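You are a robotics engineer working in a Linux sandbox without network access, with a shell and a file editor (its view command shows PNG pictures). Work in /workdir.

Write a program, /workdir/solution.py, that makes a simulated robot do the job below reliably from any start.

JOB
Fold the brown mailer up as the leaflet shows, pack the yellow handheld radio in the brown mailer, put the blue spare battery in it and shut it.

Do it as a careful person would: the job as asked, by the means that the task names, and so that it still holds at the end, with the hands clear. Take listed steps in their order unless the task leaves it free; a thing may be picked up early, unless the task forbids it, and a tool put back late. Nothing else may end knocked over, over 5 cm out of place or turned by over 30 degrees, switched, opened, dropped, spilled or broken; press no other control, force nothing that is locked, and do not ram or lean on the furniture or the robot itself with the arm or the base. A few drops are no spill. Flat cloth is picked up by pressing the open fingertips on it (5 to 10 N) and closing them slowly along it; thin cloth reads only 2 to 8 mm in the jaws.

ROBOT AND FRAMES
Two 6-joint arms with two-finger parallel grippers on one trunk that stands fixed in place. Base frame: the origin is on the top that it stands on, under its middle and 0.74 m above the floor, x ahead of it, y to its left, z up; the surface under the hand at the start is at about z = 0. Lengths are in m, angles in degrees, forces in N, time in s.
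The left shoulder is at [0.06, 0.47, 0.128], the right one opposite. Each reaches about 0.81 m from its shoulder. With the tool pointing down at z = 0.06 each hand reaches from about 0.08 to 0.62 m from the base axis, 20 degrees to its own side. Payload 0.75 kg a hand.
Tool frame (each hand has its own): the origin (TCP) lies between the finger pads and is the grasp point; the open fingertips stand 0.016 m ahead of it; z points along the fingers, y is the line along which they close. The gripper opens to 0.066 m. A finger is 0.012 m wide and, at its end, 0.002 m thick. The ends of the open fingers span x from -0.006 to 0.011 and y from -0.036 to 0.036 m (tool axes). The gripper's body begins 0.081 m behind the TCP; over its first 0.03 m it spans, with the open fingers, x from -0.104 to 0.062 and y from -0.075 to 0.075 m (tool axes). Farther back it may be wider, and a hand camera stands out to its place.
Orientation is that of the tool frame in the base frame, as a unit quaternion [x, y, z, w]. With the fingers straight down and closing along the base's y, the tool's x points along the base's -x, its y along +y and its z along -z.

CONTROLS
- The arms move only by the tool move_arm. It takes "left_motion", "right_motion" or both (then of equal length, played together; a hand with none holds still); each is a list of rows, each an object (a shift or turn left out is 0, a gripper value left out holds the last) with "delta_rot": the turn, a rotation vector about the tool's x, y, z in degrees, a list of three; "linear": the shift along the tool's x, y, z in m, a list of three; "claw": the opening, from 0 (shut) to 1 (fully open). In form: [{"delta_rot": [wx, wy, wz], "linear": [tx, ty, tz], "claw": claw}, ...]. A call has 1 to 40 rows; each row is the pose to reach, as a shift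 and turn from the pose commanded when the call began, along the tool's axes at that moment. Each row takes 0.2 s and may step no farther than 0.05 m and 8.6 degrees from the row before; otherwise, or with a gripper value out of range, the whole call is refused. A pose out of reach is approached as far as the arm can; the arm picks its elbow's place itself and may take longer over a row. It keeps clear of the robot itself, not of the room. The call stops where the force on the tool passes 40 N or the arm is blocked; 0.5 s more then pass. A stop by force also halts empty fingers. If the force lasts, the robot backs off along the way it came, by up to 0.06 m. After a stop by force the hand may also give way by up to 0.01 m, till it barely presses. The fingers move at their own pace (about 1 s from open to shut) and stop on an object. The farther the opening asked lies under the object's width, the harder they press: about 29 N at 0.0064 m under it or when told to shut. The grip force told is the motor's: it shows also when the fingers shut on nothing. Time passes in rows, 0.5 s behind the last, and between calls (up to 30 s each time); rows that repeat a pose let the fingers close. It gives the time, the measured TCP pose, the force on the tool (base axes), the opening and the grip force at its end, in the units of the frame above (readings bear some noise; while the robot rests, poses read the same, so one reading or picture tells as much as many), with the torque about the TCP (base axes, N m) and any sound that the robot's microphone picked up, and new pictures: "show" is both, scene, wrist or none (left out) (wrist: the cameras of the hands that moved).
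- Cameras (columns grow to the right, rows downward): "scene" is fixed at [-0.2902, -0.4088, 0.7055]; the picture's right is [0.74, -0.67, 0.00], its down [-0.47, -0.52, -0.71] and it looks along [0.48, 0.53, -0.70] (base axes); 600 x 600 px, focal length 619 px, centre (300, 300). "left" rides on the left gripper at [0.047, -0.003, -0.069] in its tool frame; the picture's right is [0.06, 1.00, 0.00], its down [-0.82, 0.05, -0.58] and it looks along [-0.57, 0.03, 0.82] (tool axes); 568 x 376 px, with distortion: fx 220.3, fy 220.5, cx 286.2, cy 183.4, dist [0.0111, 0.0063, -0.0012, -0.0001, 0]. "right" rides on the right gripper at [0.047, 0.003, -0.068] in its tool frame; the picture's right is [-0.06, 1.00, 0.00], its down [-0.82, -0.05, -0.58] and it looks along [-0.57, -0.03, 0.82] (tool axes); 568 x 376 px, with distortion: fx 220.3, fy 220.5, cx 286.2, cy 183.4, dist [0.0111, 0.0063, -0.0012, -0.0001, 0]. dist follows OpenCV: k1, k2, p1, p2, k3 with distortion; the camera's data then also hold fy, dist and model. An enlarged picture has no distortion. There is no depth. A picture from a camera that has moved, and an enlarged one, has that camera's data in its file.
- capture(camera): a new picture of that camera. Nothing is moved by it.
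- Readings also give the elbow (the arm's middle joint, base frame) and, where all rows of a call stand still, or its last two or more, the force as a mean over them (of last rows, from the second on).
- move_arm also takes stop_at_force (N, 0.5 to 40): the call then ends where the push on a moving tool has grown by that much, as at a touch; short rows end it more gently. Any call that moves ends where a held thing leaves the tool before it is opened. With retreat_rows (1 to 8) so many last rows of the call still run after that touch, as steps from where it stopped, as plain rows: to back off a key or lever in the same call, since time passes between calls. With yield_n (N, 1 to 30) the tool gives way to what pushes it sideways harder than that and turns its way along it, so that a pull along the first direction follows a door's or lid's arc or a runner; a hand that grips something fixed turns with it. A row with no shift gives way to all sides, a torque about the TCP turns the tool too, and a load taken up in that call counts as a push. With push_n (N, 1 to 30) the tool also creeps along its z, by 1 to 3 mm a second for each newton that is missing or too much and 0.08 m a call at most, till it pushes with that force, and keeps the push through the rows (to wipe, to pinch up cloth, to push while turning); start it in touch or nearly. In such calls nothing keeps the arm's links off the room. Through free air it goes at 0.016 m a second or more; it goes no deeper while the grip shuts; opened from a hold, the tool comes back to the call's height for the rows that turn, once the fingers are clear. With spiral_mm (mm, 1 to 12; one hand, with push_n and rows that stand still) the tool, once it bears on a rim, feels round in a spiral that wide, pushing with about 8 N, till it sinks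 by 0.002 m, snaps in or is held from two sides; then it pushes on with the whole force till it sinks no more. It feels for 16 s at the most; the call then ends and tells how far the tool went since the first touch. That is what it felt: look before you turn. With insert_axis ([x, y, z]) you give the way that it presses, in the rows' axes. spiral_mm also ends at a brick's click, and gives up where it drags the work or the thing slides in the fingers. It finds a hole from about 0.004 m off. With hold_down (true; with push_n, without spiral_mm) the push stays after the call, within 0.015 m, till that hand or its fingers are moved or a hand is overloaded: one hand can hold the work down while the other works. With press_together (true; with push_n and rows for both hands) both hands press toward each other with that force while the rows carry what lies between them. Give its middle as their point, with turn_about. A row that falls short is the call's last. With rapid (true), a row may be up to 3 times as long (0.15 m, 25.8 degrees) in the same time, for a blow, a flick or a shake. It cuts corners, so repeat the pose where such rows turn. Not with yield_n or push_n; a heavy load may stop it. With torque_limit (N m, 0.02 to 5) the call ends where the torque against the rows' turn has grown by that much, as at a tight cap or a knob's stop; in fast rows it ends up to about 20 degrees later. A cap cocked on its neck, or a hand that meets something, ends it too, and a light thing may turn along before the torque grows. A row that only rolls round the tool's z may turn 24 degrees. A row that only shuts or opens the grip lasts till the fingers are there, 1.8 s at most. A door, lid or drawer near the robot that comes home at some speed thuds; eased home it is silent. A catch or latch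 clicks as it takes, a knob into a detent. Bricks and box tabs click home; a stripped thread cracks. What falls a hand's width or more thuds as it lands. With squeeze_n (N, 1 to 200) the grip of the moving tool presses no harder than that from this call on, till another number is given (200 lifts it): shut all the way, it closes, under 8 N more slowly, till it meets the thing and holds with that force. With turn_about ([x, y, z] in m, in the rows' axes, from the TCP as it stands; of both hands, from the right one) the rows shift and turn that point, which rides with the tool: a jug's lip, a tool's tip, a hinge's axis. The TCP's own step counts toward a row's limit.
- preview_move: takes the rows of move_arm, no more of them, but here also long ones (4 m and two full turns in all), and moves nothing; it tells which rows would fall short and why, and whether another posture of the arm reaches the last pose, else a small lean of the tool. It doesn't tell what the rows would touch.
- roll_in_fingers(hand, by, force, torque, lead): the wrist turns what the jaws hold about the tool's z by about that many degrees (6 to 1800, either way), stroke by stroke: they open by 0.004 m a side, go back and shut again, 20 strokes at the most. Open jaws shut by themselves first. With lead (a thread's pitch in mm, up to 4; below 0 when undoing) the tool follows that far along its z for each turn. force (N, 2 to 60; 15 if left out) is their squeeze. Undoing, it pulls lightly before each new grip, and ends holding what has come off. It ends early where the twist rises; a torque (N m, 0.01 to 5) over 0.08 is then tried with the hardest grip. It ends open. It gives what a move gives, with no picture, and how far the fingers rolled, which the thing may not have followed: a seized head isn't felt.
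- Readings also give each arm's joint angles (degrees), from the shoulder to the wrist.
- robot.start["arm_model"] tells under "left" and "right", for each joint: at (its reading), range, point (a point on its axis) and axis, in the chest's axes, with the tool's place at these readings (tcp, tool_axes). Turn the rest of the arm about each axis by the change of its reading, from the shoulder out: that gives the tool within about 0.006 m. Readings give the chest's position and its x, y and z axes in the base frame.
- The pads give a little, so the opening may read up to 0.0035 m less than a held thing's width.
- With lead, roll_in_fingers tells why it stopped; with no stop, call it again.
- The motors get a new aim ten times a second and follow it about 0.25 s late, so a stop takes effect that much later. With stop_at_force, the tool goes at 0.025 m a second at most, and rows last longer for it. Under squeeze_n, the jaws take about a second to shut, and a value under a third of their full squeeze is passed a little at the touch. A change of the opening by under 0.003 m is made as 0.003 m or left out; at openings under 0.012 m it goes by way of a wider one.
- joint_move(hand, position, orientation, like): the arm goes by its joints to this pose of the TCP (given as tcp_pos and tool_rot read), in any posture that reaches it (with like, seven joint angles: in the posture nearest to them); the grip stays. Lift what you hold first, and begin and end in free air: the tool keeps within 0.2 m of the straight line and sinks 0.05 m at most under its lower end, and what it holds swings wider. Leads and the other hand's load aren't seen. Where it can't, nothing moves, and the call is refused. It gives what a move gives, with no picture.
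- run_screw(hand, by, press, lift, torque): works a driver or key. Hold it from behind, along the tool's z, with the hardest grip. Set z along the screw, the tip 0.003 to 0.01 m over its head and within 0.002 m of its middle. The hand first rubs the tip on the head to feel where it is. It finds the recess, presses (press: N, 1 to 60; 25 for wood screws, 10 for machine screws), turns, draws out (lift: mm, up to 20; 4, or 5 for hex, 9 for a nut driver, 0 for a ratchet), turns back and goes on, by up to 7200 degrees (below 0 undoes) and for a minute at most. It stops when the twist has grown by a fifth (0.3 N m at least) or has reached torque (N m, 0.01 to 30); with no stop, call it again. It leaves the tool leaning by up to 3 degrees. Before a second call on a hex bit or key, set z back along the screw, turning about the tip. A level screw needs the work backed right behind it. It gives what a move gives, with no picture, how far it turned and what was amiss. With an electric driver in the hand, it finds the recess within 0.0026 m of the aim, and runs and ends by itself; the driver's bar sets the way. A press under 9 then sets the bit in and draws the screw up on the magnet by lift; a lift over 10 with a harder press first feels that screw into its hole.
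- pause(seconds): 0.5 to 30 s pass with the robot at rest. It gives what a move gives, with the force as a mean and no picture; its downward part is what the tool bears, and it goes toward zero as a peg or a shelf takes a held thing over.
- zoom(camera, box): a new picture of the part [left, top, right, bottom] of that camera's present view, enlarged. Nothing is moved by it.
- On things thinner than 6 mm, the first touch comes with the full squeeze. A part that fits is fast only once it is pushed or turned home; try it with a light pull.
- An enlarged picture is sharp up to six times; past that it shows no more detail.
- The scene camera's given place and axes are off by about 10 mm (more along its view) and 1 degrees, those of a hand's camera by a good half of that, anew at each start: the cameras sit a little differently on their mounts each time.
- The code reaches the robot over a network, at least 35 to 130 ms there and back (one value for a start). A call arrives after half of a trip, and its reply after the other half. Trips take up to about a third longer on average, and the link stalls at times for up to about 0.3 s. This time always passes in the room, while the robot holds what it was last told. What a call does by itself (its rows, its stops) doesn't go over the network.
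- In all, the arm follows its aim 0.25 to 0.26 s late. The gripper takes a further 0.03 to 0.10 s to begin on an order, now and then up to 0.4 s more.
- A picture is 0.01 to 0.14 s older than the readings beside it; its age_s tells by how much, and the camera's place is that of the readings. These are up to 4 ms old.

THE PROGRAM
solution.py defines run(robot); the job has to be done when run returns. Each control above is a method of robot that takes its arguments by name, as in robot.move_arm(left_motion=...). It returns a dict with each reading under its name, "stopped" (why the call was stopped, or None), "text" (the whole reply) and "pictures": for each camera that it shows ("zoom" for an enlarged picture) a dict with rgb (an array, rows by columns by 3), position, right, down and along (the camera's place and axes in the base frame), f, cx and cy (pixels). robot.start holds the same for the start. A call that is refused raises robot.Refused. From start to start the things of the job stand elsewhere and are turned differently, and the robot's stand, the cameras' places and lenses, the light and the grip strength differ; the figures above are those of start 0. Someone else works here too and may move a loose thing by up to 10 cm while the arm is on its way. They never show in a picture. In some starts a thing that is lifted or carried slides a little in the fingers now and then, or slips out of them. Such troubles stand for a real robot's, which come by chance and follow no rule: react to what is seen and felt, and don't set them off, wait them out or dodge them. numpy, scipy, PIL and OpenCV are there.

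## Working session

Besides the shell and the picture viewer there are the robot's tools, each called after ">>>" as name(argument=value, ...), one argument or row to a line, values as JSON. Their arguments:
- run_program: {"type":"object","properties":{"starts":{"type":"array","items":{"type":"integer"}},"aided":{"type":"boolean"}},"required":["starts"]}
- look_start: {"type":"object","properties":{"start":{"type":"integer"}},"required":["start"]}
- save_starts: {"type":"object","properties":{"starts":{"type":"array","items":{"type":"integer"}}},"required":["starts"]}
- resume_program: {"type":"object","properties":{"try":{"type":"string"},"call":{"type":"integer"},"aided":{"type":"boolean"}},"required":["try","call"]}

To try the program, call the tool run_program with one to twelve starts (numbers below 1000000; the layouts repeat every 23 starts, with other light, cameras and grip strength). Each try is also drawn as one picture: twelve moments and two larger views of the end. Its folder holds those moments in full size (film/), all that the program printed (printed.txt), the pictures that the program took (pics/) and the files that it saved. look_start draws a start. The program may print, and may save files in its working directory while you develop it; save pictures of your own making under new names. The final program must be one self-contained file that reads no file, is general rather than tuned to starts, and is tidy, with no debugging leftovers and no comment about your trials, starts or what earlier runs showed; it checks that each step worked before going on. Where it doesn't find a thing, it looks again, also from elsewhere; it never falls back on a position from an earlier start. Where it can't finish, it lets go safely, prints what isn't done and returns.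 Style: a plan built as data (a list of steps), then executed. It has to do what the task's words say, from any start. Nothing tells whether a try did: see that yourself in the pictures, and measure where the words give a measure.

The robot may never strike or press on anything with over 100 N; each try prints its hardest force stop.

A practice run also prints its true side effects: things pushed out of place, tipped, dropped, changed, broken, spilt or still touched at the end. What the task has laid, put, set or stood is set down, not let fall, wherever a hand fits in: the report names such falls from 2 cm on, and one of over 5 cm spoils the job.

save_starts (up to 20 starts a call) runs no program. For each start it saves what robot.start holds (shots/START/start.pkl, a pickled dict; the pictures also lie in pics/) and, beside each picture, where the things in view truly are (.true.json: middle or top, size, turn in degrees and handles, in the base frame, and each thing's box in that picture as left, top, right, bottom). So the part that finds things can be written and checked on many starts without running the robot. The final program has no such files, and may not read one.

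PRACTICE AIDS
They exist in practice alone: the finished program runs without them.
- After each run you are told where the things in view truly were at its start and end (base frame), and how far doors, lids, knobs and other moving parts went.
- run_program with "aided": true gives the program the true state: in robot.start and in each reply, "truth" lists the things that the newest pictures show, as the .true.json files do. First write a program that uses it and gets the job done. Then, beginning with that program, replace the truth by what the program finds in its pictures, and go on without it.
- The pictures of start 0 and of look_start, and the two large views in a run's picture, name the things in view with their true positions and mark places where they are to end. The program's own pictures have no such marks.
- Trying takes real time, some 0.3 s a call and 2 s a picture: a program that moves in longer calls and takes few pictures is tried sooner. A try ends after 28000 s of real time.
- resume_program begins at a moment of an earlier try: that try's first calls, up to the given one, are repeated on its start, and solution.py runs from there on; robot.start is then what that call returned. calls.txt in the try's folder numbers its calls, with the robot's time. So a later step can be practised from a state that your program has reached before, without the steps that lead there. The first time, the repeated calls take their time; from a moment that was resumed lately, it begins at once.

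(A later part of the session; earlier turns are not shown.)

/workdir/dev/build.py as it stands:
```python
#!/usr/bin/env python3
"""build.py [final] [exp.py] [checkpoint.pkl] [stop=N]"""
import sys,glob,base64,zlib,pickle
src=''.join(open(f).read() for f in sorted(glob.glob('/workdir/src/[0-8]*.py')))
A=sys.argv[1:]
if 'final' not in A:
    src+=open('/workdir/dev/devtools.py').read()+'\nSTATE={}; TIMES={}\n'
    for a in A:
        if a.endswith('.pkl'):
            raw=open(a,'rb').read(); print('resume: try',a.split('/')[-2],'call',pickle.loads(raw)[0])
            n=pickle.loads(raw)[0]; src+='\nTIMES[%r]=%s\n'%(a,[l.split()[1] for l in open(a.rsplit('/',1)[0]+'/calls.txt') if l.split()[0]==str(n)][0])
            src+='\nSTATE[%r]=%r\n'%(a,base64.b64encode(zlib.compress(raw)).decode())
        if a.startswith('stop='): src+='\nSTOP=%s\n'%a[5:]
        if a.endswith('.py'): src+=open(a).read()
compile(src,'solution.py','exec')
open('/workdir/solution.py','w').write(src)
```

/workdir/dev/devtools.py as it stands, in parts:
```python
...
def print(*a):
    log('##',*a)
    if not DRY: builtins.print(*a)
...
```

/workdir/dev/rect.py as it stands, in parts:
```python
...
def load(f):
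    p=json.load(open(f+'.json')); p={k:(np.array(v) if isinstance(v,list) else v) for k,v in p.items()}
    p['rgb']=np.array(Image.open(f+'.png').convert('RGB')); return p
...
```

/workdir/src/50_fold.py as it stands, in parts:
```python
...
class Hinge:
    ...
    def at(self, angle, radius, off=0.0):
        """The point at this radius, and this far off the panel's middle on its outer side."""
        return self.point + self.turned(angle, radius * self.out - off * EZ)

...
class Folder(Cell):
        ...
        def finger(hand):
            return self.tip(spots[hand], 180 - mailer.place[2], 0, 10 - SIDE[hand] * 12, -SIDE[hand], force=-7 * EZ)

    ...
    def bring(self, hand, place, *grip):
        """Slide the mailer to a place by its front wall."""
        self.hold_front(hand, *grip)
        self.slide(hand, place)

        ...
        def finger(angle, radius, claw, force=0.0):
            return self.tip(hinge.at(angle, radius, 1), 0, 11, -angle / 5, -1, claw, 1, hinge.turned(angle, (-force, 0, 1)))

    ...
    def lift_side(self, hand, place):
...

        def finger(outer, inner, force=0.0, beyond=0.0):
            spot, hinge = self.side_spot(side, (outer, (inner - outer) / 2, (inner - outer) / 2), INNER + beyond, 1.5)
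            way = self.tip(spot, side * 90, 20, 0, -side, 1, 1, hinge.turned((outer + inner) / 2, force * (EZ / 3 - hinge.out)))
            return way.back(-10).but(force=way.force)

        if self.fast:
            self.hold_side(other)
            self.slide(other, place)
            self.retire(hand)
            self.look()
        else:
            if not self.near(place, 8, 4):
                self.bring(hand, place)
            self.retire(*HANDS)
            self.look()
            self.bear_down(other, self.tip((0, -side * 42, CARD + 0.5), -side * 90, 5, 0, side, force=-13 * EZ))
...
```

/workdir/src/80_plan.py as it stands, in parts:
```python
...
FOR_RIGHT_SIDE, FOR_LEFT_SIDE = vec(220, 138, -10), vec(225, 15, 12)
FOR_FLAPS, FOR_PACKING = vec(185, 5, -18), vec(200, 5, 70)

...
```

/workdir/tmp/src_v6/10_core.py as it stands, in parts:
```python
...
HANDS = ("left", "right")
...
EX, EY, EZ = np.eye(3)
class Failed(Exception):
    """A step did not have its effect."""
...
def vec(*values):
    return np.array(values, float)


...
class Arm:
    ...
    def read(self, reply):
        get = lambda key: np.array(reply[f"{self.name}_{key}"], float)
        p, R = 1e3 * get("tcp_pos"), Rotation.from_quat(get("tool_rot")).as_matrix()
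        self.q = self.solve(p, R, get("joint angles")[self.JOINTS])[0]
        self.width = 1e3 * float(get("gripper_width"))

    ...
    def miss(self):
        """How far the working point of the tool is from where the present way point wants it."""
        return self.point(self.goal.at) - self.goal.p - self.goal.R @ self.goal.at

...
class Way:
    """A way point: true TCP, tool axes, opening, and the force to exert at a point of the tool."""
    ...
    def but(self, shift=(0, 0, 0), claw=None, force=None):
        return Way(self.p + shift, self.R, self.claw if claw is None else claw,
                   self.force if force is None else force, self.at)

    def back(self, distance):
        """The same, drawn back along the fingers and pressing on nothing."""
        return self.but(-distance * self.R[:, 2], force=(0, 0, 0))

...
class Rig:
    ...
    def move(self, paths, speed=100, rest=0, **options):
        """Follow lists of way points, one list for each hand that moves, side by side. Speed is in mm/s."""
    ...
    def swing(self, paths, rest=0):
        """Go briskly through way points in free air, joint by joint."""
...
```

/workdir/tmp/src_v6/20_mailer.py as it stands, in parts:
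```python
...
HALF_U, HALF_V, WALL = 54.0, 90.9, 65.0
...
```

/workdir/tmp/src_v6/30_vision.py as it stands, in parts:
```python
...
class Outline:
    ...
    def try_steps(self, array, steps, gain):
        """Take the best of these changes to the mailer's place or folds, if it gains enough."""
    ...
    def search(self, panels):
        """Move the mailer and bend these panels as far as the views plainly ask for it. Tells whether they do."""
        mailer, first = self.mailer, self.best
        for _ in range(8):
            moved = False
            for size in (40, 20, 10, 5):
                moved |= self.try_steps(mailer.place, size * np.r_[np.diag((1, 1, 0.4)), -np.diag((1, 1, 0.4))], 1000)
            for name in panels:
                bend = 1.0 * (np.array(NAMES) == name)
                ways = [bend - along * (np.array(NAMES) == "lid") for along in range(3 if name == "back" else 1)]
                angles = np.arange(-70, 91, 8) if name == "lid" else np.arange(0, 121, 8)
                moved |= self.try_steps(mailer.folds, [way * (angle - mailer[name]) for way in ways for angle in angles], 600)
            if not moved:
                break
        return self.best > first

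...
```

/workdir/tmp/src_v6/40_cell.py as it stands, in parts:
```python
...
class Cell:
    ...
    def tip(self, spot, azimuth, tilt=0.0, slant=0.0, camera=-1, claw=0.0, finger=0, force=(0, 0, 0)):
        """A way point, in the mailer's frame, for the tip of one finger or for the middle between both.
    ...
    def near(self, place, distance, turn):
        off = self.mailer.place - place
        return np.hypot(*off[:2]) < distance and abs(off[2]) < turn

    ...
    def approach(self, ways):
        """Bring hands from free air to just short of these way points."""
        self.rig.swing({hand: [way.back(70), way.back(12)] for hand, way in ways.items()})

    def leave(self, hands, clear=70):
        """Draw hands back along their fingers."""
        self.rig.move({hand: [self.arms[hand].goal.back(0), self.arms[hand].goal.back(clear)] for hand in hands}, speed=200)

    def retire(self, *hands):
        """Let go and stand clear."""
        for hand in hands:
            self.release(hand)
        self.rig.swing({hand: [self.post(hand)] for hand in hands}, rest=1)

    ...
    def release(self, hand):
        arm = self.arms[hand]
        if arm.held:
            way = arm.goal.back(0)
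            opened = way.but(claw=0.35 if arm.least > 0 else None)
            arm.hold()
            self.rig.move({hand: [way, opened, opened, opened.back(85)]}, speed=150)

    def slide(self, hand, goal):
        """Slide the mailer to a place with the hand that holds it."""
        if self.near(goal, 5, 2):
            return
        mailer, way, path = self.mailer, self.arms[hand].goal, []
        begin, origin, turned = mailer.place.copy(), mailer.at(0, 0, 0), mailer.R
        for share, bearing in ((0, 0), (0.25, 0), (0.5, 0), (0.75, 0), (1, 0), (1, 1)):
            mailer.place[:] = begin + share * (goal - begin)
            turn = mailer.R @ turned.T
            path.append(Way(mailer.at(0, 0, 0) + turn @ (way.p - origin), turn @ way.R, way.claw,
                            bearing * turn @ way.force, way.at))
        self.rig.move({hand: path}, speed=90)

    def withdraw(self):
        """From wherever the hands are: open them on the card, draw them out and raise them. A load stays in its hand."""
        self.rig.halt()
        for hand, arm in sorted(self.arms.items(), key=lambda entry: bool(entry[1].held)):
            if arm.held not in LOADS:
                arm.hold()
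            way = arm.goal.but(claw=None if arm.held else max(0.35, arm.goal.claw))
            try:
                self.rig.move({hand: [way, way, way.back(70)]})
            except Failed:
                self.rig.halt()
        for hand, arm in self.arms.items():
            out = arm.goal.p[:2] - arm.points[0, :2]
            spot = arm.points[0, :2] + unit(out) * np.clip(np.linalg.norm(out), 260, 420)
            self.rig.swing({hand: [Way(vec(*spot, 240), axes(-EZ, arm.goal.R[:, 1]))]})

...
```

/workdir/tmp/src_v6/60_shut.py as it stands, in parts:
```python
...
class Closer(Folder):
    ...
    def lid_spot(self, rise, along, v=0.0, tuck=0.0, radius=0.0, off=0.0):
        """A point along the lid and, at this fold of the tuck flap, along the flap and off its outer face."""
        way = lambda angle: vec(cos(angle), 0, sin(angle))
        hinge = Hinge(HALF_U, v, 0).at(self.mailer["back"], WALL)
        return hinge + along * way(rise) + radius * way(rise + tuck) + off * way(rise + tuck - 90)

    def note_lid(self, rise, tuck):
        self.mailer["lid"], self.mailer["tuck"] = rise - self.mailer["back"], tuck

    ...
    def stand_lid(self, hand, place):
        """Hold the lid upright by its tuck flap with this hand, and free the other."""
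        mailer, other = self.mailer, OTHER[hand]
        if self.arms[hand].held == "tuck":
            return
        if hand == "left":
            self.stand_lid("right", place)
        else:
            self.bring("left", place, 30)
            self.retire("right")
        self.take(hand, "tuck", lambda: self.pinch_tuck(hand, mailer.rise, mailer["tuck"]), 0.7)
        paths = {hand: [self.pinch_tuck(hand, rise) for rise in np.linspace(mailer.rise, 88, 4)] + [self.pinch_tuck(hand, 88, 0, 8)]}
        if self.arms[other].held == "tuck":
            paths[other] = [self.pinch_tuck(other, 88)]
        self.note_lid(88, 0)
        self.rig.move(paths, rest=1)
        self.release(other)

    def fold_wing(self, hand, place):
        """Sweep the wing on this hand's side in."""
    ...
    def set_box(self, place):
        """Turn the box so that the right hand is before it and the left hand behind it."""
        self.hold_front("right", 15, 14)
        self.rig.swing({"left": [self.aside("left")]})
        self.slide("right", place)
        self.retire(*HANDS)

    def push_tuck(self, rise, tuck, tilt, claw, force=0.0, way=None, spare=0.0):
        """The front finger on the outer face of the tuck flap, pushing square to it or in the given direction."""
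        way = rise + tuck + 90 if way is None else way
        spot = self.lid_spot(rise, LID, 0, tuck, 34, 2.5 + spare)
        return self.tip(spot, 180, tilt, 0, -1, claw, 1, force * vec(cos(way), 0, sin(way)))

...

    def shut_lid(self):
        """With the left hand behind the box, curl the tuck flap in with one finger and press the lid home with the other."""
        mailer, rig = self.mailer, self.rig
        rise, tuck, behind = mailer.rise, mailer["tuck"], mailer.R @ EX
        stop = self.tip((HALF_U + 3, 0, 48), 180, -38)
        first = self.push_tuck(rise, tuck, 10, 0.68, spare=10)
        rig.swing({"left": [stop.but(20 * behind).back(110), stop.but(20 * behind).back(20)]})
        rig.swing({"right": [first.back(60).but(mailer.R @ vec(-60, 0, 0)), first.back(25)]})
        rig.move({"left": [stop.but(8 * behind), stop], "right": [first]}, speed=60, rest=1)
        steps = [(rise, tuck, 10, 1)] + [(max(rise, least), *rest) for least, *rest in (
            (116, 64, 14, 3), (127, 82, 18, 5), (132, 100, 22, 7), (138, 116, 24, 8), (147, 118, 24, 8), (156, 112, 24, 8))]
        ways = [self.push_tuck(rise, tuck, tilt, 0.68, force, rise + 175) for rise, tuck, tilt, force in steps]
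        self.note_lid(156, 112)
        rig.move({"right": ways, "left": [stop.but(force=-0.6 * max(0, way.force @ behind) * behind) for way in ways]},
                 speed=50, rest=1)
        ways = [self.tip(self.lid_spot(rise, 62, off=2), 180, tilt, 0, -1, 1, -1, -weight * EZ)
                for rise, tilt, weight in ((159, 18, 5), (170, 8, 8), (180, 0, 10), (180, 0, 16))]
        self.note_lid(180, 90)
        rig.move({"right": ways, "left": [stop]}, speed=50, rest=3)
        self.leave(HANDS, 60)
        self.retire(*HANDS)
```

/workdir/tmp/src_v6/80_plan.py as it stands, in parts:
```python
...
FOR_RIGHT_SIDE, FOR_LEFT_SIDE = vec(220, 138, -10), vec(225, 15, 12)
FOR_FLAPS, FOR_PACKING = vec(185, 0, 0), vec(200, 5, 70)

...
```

View /workdir/tmp/v.png

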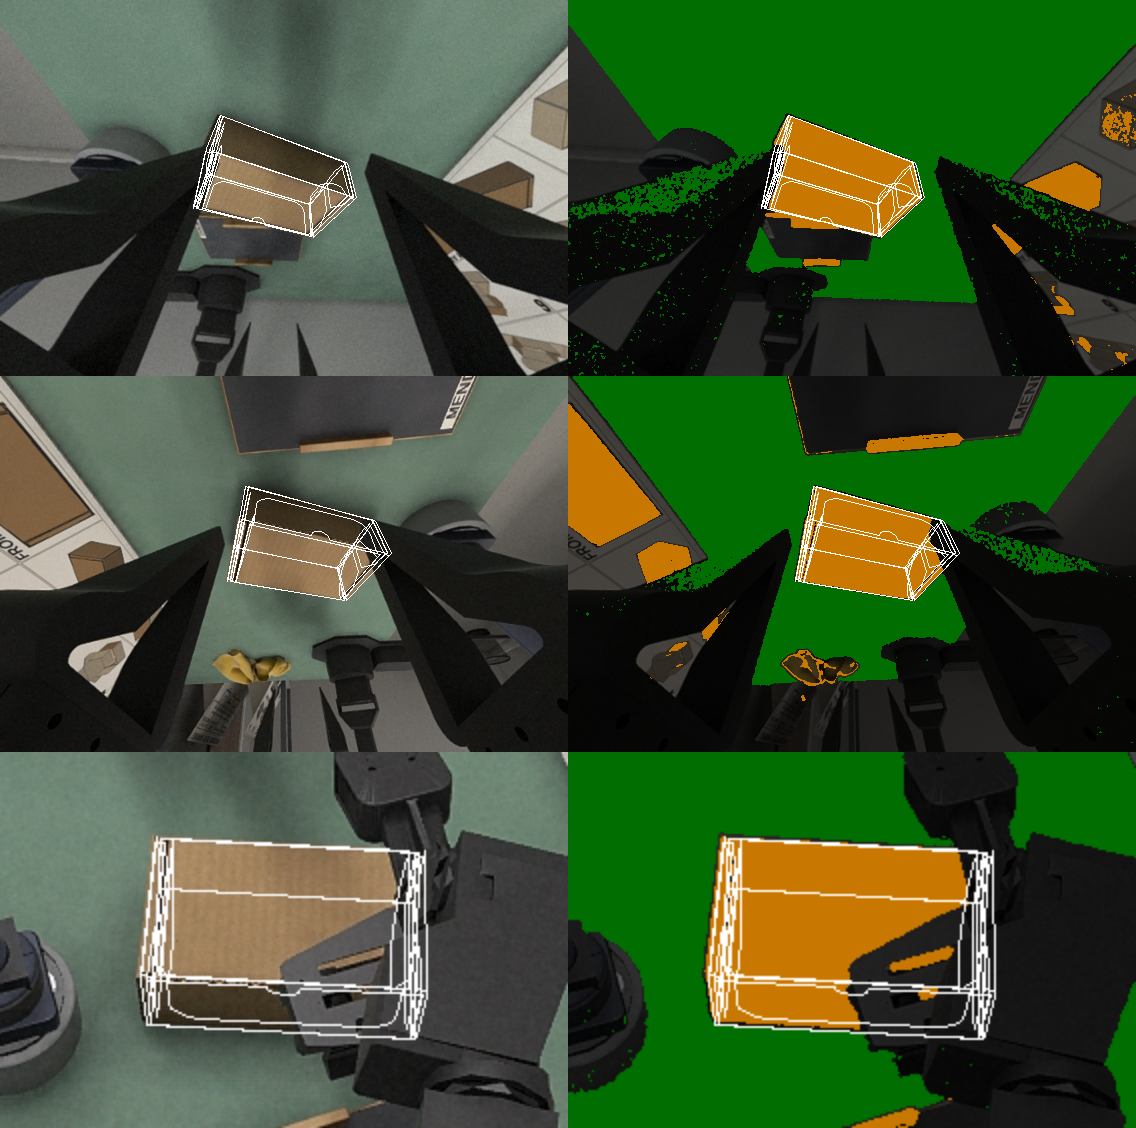

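```bash
cd /workdir && python3 - <<'E'
import re
def sub(p,a,b,n=1):
    s=open(p).read(); assert s.count(a)>=1,(p,a); open(p,'w').write(s.replace(a,b) if n==0 else s.replace(a,b,n))
sub('src/80_plan.py','FOR_FLAPS, FOR_PACKING = vec(185, 5, -18)','FOR_FLAPS, FOR_PACKING = vec(185, 0, 0)')
sub('src/30_vision.py','''                moved |= self.try_steps(mailer.folds, [way * (angle - mailer[name]) for way in ways for angle in angles], 600)''',
'''                steps = [way * (angle - mailer[name]) for way in ways for angle in angles]
                moved |= self.try_steps(mailer.folds, steps, 1200 if name == "lid" else 600)''')
s=open('src/40_cell.py').read(); a=s.index('    def slide(self, hand, goal):'); b=s.index('    def withdraw(self):')
s=s[:a]+'''    def slide(self, goal):
        """Slide the mailer to a place with the hands that hold it."""
        if self.near(goal, 5, 2):
            return
        mailer, paths = self.mailer, {hand: [] for hand, arm in self.arms.items() if arm.held}
        begin, origin, turned = mailer.place.copy(), mailer.at(0, 0, 0), mailer.R
        for share, bearing in ((0, 0), (0.25, 0), (0.5, 0), (0.75, 0), (1, 0), (1, 1)):
            mailer.place[:] = begin + share * (goal - begin)
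            turn = mailer.R @ turned.T
            for hand, path in paths.items():
                way = self.arms[hand].goal
                path.append(Way(mailer.at(0, 0, 0) + turn @ (way.p - origin), turn @ way.R, way.claw,
                                bearing * turn @ way.force, way.at))
        self.rig.move(paths, speed=90)

'''+s[b:]
open('src/40_cell.py','w').write(s)
sub('src/50_fold.py','self.slide(hand, place)','self.slide(place)')
sub('src/50_fold.py','self.slide(other, place)','self.slide(place)')
sub('src/60_shut.py','self.slide("right", place)','self.slide(place)')
sub('src/60_shut.py','''        """Hold the lid upright by its tuck flap with this hand, and free the other."""''',
'''        """Hold the lid upright by its tuck flap with this hand, and free the other.

        While the lid still lies back, the box is kept turned so that the hand reaches in past the leaflet.
        """''')
sub('src/60_shut.py','self.bring("left", place, 30)','self.bring("left", place + (0, 5, -20), 30)')
sub('src/60_shut.py','''        self.rig.move(paths, rest=1)
        self.release(other)''','''        self.rig.move(paths, rest=1)
        if hand == "right":
            self.slide(place)
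        self.release(other)''')
s=open('src/60_shut.py').read(); a=s.index('    def shut_lid(self):')
s=s[:a]+'''    def curl_tuck(self):
        """With the left hand behind the box, lower the lid and curl its tuck flap in with the right hand's front finger."""
        mailer, rig = self.mailer, self.rig
        rise, tuck, behind = mailer.rise, mailer["tuck"], mailer.R @ EX
        stop = self.tip((HALF_U + 3, 0, 48), 180, -38)
        first = self.push_tuck(rise, tuck, 10, 0.68, spare=10)
        rig.swing({"left": [stop.but(20 * behind).back(110), stop.but(20 * behind).back(20)]})
        rig.swing({"right": [first.back(60).but(mailer.R @ vec(-60, 0, 0)), first.back(25)]})
        rig.move({"left": [stop.but(8 * behind), stop], "right": [first]}, speed=60, rest=1)
        steps = [(rise, tuck, 10, 1)] + [(max(rise, least), *rest) for least, *rest in (
            (116, 64, 14, 3), (127, 82, 18, 5), (132, 100, 22, 7), (138, 116, 24, 8), (147, 118, 24, 8), (156, 112, 24, 8))]
        ways = [self.push_tuck(rise, tuck, tilt, 0.68, force, rise + 175) for rise, tuck, tilt, force in steps]
        self.note_lid(156, 112)
        rig.move({"right": ways, "left": [stop.but(force=-0.6 * max(0, way.force @ behind) * behind) for way in ways]},
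                 speed=50, rest=1)

    def shut_lid(self):
        """Get the tuck flap in, and press the lid home with the right hand's back finger."""
        ways = [self.tip(self.lid_spot(rise, 62, off=2), 180, tilt, 0, -1, 1, -1, -weight * EZ)
                for rise, tilt, weight in ((159, 18, 5), (170, 8, 8), (180, 0, 10), (180, 0, 16))]
        if self.mailer.rise < 165:
            self.curl_tuck()
        else:
            self.approach({"right": ways[0]})
        self.note_lid(180, 90)
        self.rig.move({"right": ways, "left": [self.arms["left"].goal.back(0)]}, speed=50, rest=3)
        if self.arms["right"].miss()[2] > 5:
            raise Failed("the lid does not go home")
        self.leave(HANDS, 60)
        self.retire(*HANDS)
'''
open('src/60_shut.py','w').write(s)
E
grep -n 'slide(' src/*.py; python3 dev/build.py runs/071_start46/ck_15.pkl >/dev/null; python3 dev/dry.py 2>&1 | cut -c1-150 | head -60; for d in runs/06[04]_* runs/071_*; do grep -h 'shut_lid r.*w6[0-9]' $d/log.txt | grep -o 'r\[[^]]*\]e\[[^]]*\]'; done | tr '\n' ' '
```

```text
src/40_cell.py:176:    def slide(self, goal):
src/50_fold.py:96:        self.slide(place)
src/50_fold.py:311:            self.slide(place)
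src/60_shut.py:45:            self.slide(place)
src/60_shut.py:87:        self.slide(place)
restored runs/071_start46/ck_15.pkl
== 15 fold the left wing in call 271 t 0 > 
##   16s take stand_lid 13 {r.finger/tuck: -1}
##   23s release stand_lid 8 {l.finger/front: 2}
##   29s fold_wing 18 {l.rail/tuck: 7, l.finger/Lwing: 0}
== 16 fold the right wing in call 272 t 34 > 
##   40s take stand_lid 13 {hands: 7, l.finger/tuck: -1}
##   42s stand_lid fold_wing 6 {hands: 8}
##   44s release stand_lid 8 {hands: 8, r.finger/tuck: -1}
##   49s fold_wing 18 {r.rail/tuck: 7, r.finger/Rwing: 0}
== 17 fold the tuck flap call 273 t 55 > 
##   67s fold_tuck 13 {l.cam/tuck: 2}
##   71s release fold_tuck 8 {l.finger/tuck: -1}
== 18 turn the box for packing call 273 t 73 > 
##   80s release retire 8 {r.finger/front: 2}
== 19 pack the radio call 273 t 82 > 
##   100s set_down pack 10 {r.rail/lid: 5}
##   101s set_down pack 4 {r.rail/lid: 5}
== 20 put the spare battery in call 273 t 104 > 
== 21 bring the lid over call 273 t 125 > 
== 22 shut the mailer call 273 t 136 > 
## LEFT 0
## time 160
r[-10,1,66]e[-2,1,-2] r[-11,0,66]e[-3,0,-2] r[-10,0,67]e[-2,0,-2] r[-10,0,67]e[-2,0,-2] r[-10,-1,66]e[-2,-1,-2] r[-11,0,66]e[-3,0,-2] r[-11,0,66]e[-3,0,-2] r[-10,0,66]e[-2,0,-3] r[-11,0,67]e[-3,0,-2] r[-11,0,66]e[-3,0,-2] r[-11,0,67]e[-3,0,-2] r[-13,1,67]e[-5,1,-2] r[-10,0,67]e[-2,0,-2] r[-11,0,67]e[-3,0,-2] r[-10,2,66]e[-2,2,-2] r[-10,1,66]e[-2,1,-2] r[-13,1,66]e[-5,1,-2] 
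```

```bash
cd /workdir && sed -i 's/if self.arms\["right"\].miss()\[2\] > 5:/if self.arms["right"].miss()[2] > 2:/' src/60_shut.py && awk '/^== 19/{f=1} /^== 21/{f=0} f' runs/071_start47/log.txt | cut -c1-200; python3 - <<'E'
import pickle,glob,numpy as np
for d in sorted(glob.glob('/workdir/runs/0[67]*')):
    try: L=pickle.load(open(d+'/looks.pkl','rb'))
    except: continue
    last={}
    for l in L:
        for k in('yellow handheld radio','blue spare battery'):
            t=l['truth'].get(k)
            if t:
                v=1e3*np.array(t['centre'])
                if k in last and np.abs(v-last[k]).max()>4 and v[1]<-100: print(d[14:],k,t['n'],last[k],v,l['who'])
                last[k]=v
E
```

```text
== 19 pack the radio call 324 t 506 > back=89 bat[136,-270,19,-88,0] mai[200,7,2,69,0] front=90 Lbe=90 Lfe=90 Linner=91 Lwing=95 Louter=90 Ltop=89 lid=-32 Rbe=90 Rfe=90 Rinner=91 Rwing=91 Router=90 Rt
325 pack~ l[375,66,201]e[0,0,-3]F[0,0,-1]w66 > 
326 sight<seek~ r[-248,-43,229]e[-1,-1,-1]F[2,0,1]w66 > 
327 FIND radio 10.0 [ 227. -249.  -81.] 0.44 > 
327 FIND radio 10.0 [ 227. -249.  -81.] 0.44 > 
328 sight<seek~ r[-229,-117,128]e[-1,-1,-2]F[0,0,3]w66 > 
329 FIND radio 10.0 [ 229. -249.  -81.] 0.43 > 
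329 FIND radio 10.0 [ 229. -249.  -81.] 0.43 > 
330 sight<seek~ r[-227,-119,64]e[0,0,-1]F[1,1,2]w66 > 
331 FIND radio 10.0 [ 229. -249.  -81.] 0.45 > 
331 FIND radio 10.0 [ 229. -249.  -80.] 0.45 > 
332 pick<pack r[-228,-120,41]e[0,-1,-1]F[1,0,2]w66 > 
335 pick<pack r[-227,-117,19]e[0,2,-1]F[0,0,1]w49 > rad[233,-263,21,-81,0]
336 pick<pack r[-228,-118,92]e[0,1,-2]F[0,1,-4]w49 > rad[233,-264,94,-80,0]
337 pack r[0,19,80]e[0,3,-1]F[-5,0,-2]w49 > rad[196,8,81,-21,0]
339 set_down<pack r[0,15,13]e[0,-1,1]F[-1,0,8]w49 > rad[200,6,14,-21,0]
340 set_down<pack r[1,15,55]e[1,-1,3]F[0,1,-2]w56 > mai[200,5,2,69,0] rad[199,4,14,-21,0]
341 packed r[-16,-1,118]e[-1,-1,3]F[1,0,-2]w66 > 
342 FIND radio 3.0 [183.   7. -22.] 0.50 > 
343 packed r[-109,0,132]e[1,0,2]F[5,0,0]w66 > 
== 20 put the spare battery in call 343 t 533 > 
344 pack~ l[376,66,203]e[1,1,-1]F[-1,0,1]w66 > 
345 sight<seek~ r[-247,-42,230]e[0,0,0]F[3,1,2]w66 > 
346 FIND battery 10.0 [ 132. -271.  -89.] 0.40 > 
346 FIND battery 10.0 [ 132. -271.  -88.] 0.40 > 
347 sight<seek~ r[-280,-36,130]e[2,0,0]F[2,0,2]w66 > 
348 FIND battery 10.0 [ 132. -272.   92.] 0.40 > 
348 FIND battery 10.0 [ 132. -272.   92.] 0.40 > 
349 sight<seek~ r[-282,-35,65]e[1,1,0]F[3,1,0]w66 > 
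350 FIND battery 10.0 [ 130. -272.  -88.] 0.38 > 
350 FIND battery 10.0 [ 131. -271.  -86.] 0.37 > 
351 pick<pack r[-282,-34,37]e[1,1,0]F[1,-1,2]w66 > 
353 pick<pack r[-285,-35,14]e[-2,0,-1]F[0,0,2]w43 > bat[133,-270,18,-87,0]
   !! 354 ['stopped in row 3 (right hand): the held thing left the tool; the commanded pose is now the measured one']
354 pick<pack r[-284,-35,89]e[-1,-1,0]F[1,-1,-4]w34 > bat[136,-279,19,-88,0]
## Trouble with the step 'put the spare battery in': the battery slipped out of the right hand.
357 withdraw<recover l[377,66,272]e[1,0,-1]F[0,2,-3]w66 > 
358 withdraw<recover r[-284,-35,159]e[0,0,0]F[0,0,-3]w34 > 
359 withdraw<recover~ l[374,35,224]e[-1,1,0]F[-1,-1,1]w66 > 
360 withdraw<recover~ r[-235,-35,223]e[-1,-1,-1]F[-3,1,-2]w34 > 
361 recover~ l[88,41,236]e[-1,1,1]F[3,3,-2]w66 r[-92,-29,235]e[1,0,0]F[-5,-1,-3]w66 > 
364 LOOK recover [198.   6.  69.]->[198.   4.  69.] lid=-35 103:203/137:228/204:273 > 
365 retire<recover~ l[191,60,170]e[0,0,0]F[-2,-2,1]w66 r[-135,-64,170]e[1,1,0]F[3,0,1]w66 > 
366 packed r[-15,0,115]e[0,0,0]F[-7,-1,-2]w66 > 
367 FIND battery 25.0 None -0.00 > 
368 packed r[-108,-1,130]e[2,-1,0]F[5,0,0]w66 > 
369 pack~ l[377,67,205]e[0,0,1]F[0,0,-1]w66 > 
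370 sight<seek~ r[-245,-42,230]e[0,0,0]F[4,0,3]w66 > 
371 FIND battery 10.0 [ 132. -270.  -89.] 0.38 > 
371 FIND battery 10.0 [ 132. -270.  -89.] 0.38 > 
372 sight<seek~ r[-280,-36,129]e[0,1,-1]F[1,-1,1]w66 > 
373 FIND battery 10.0 [ 132. -281.   91.] 0.40 > 
373 FIND battery 10.0 [ 132. -281.   91.] 0.40 > 
374 sight<seek~ r[-289,-39,65]e[0,1,0]F[4,0,1]w66 > 
375 FIND battery 10.0 [ 130. -280.  -88.] 0.37 > 
375 FIND battery 10.0 [ 130. -280.  -88.] 0.37 > 
376 pick<pack r[-289,-37,37]e[1,1,0]F[2,0,2]w66 > 
378 pick<pack r[-290,-39,13]e[-1,-1,-2]F[2,0,2]w43 > bat[134,-279,18,-88,0]
379 pick<pack r[-291,-39,88]e[-2,-1,-1]F[0,1,-3]w43 > bat[134,-280,93,-88,0]
380 pack r[0,13,74]e[0,-2,-2]F[-7,-1,-1]w43 > bat[185,10,77,-21,0]
382 set_down<pack r[0,14,30]e[0,-1,2]F[-1,0,9]w43 > bat[184,10,33,-21,0]
383 set_down<pack r[0,15,70]e[0,-1,1]F[0,0,-3]w49 > 
384 packed r[-15,-1,117]e[0,-1,2]F[0,0,-2]w66 > 
385 FIND battery 25.0 [183.   8. -21.] 0.32 > 
386 packed r[-108,-1,131]e[2,-1,1]F[5,0,1]w66 > 
060_start12 blue spare battery 396 [  70. -271.   19.] [ 111. -301.   19.] find
060_start16 blue spare battery 391 [  50. -227.   19.] [ 130. -254.   19.] find
060_start16 blue spare battery 393 [ 130. -254.   19.] [ 139. -257.   19.] find
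064_start2 blue spare battery 352 [  60. -254.   19.] [ 126. -275.   19.] find
071_start47 blue spare battery 364 [ 136. -270.   19.] [ 136. -279.   19.] recover
```

```bash
cd /workdir && python3 dev/build.py
```

```text
(no output)
```

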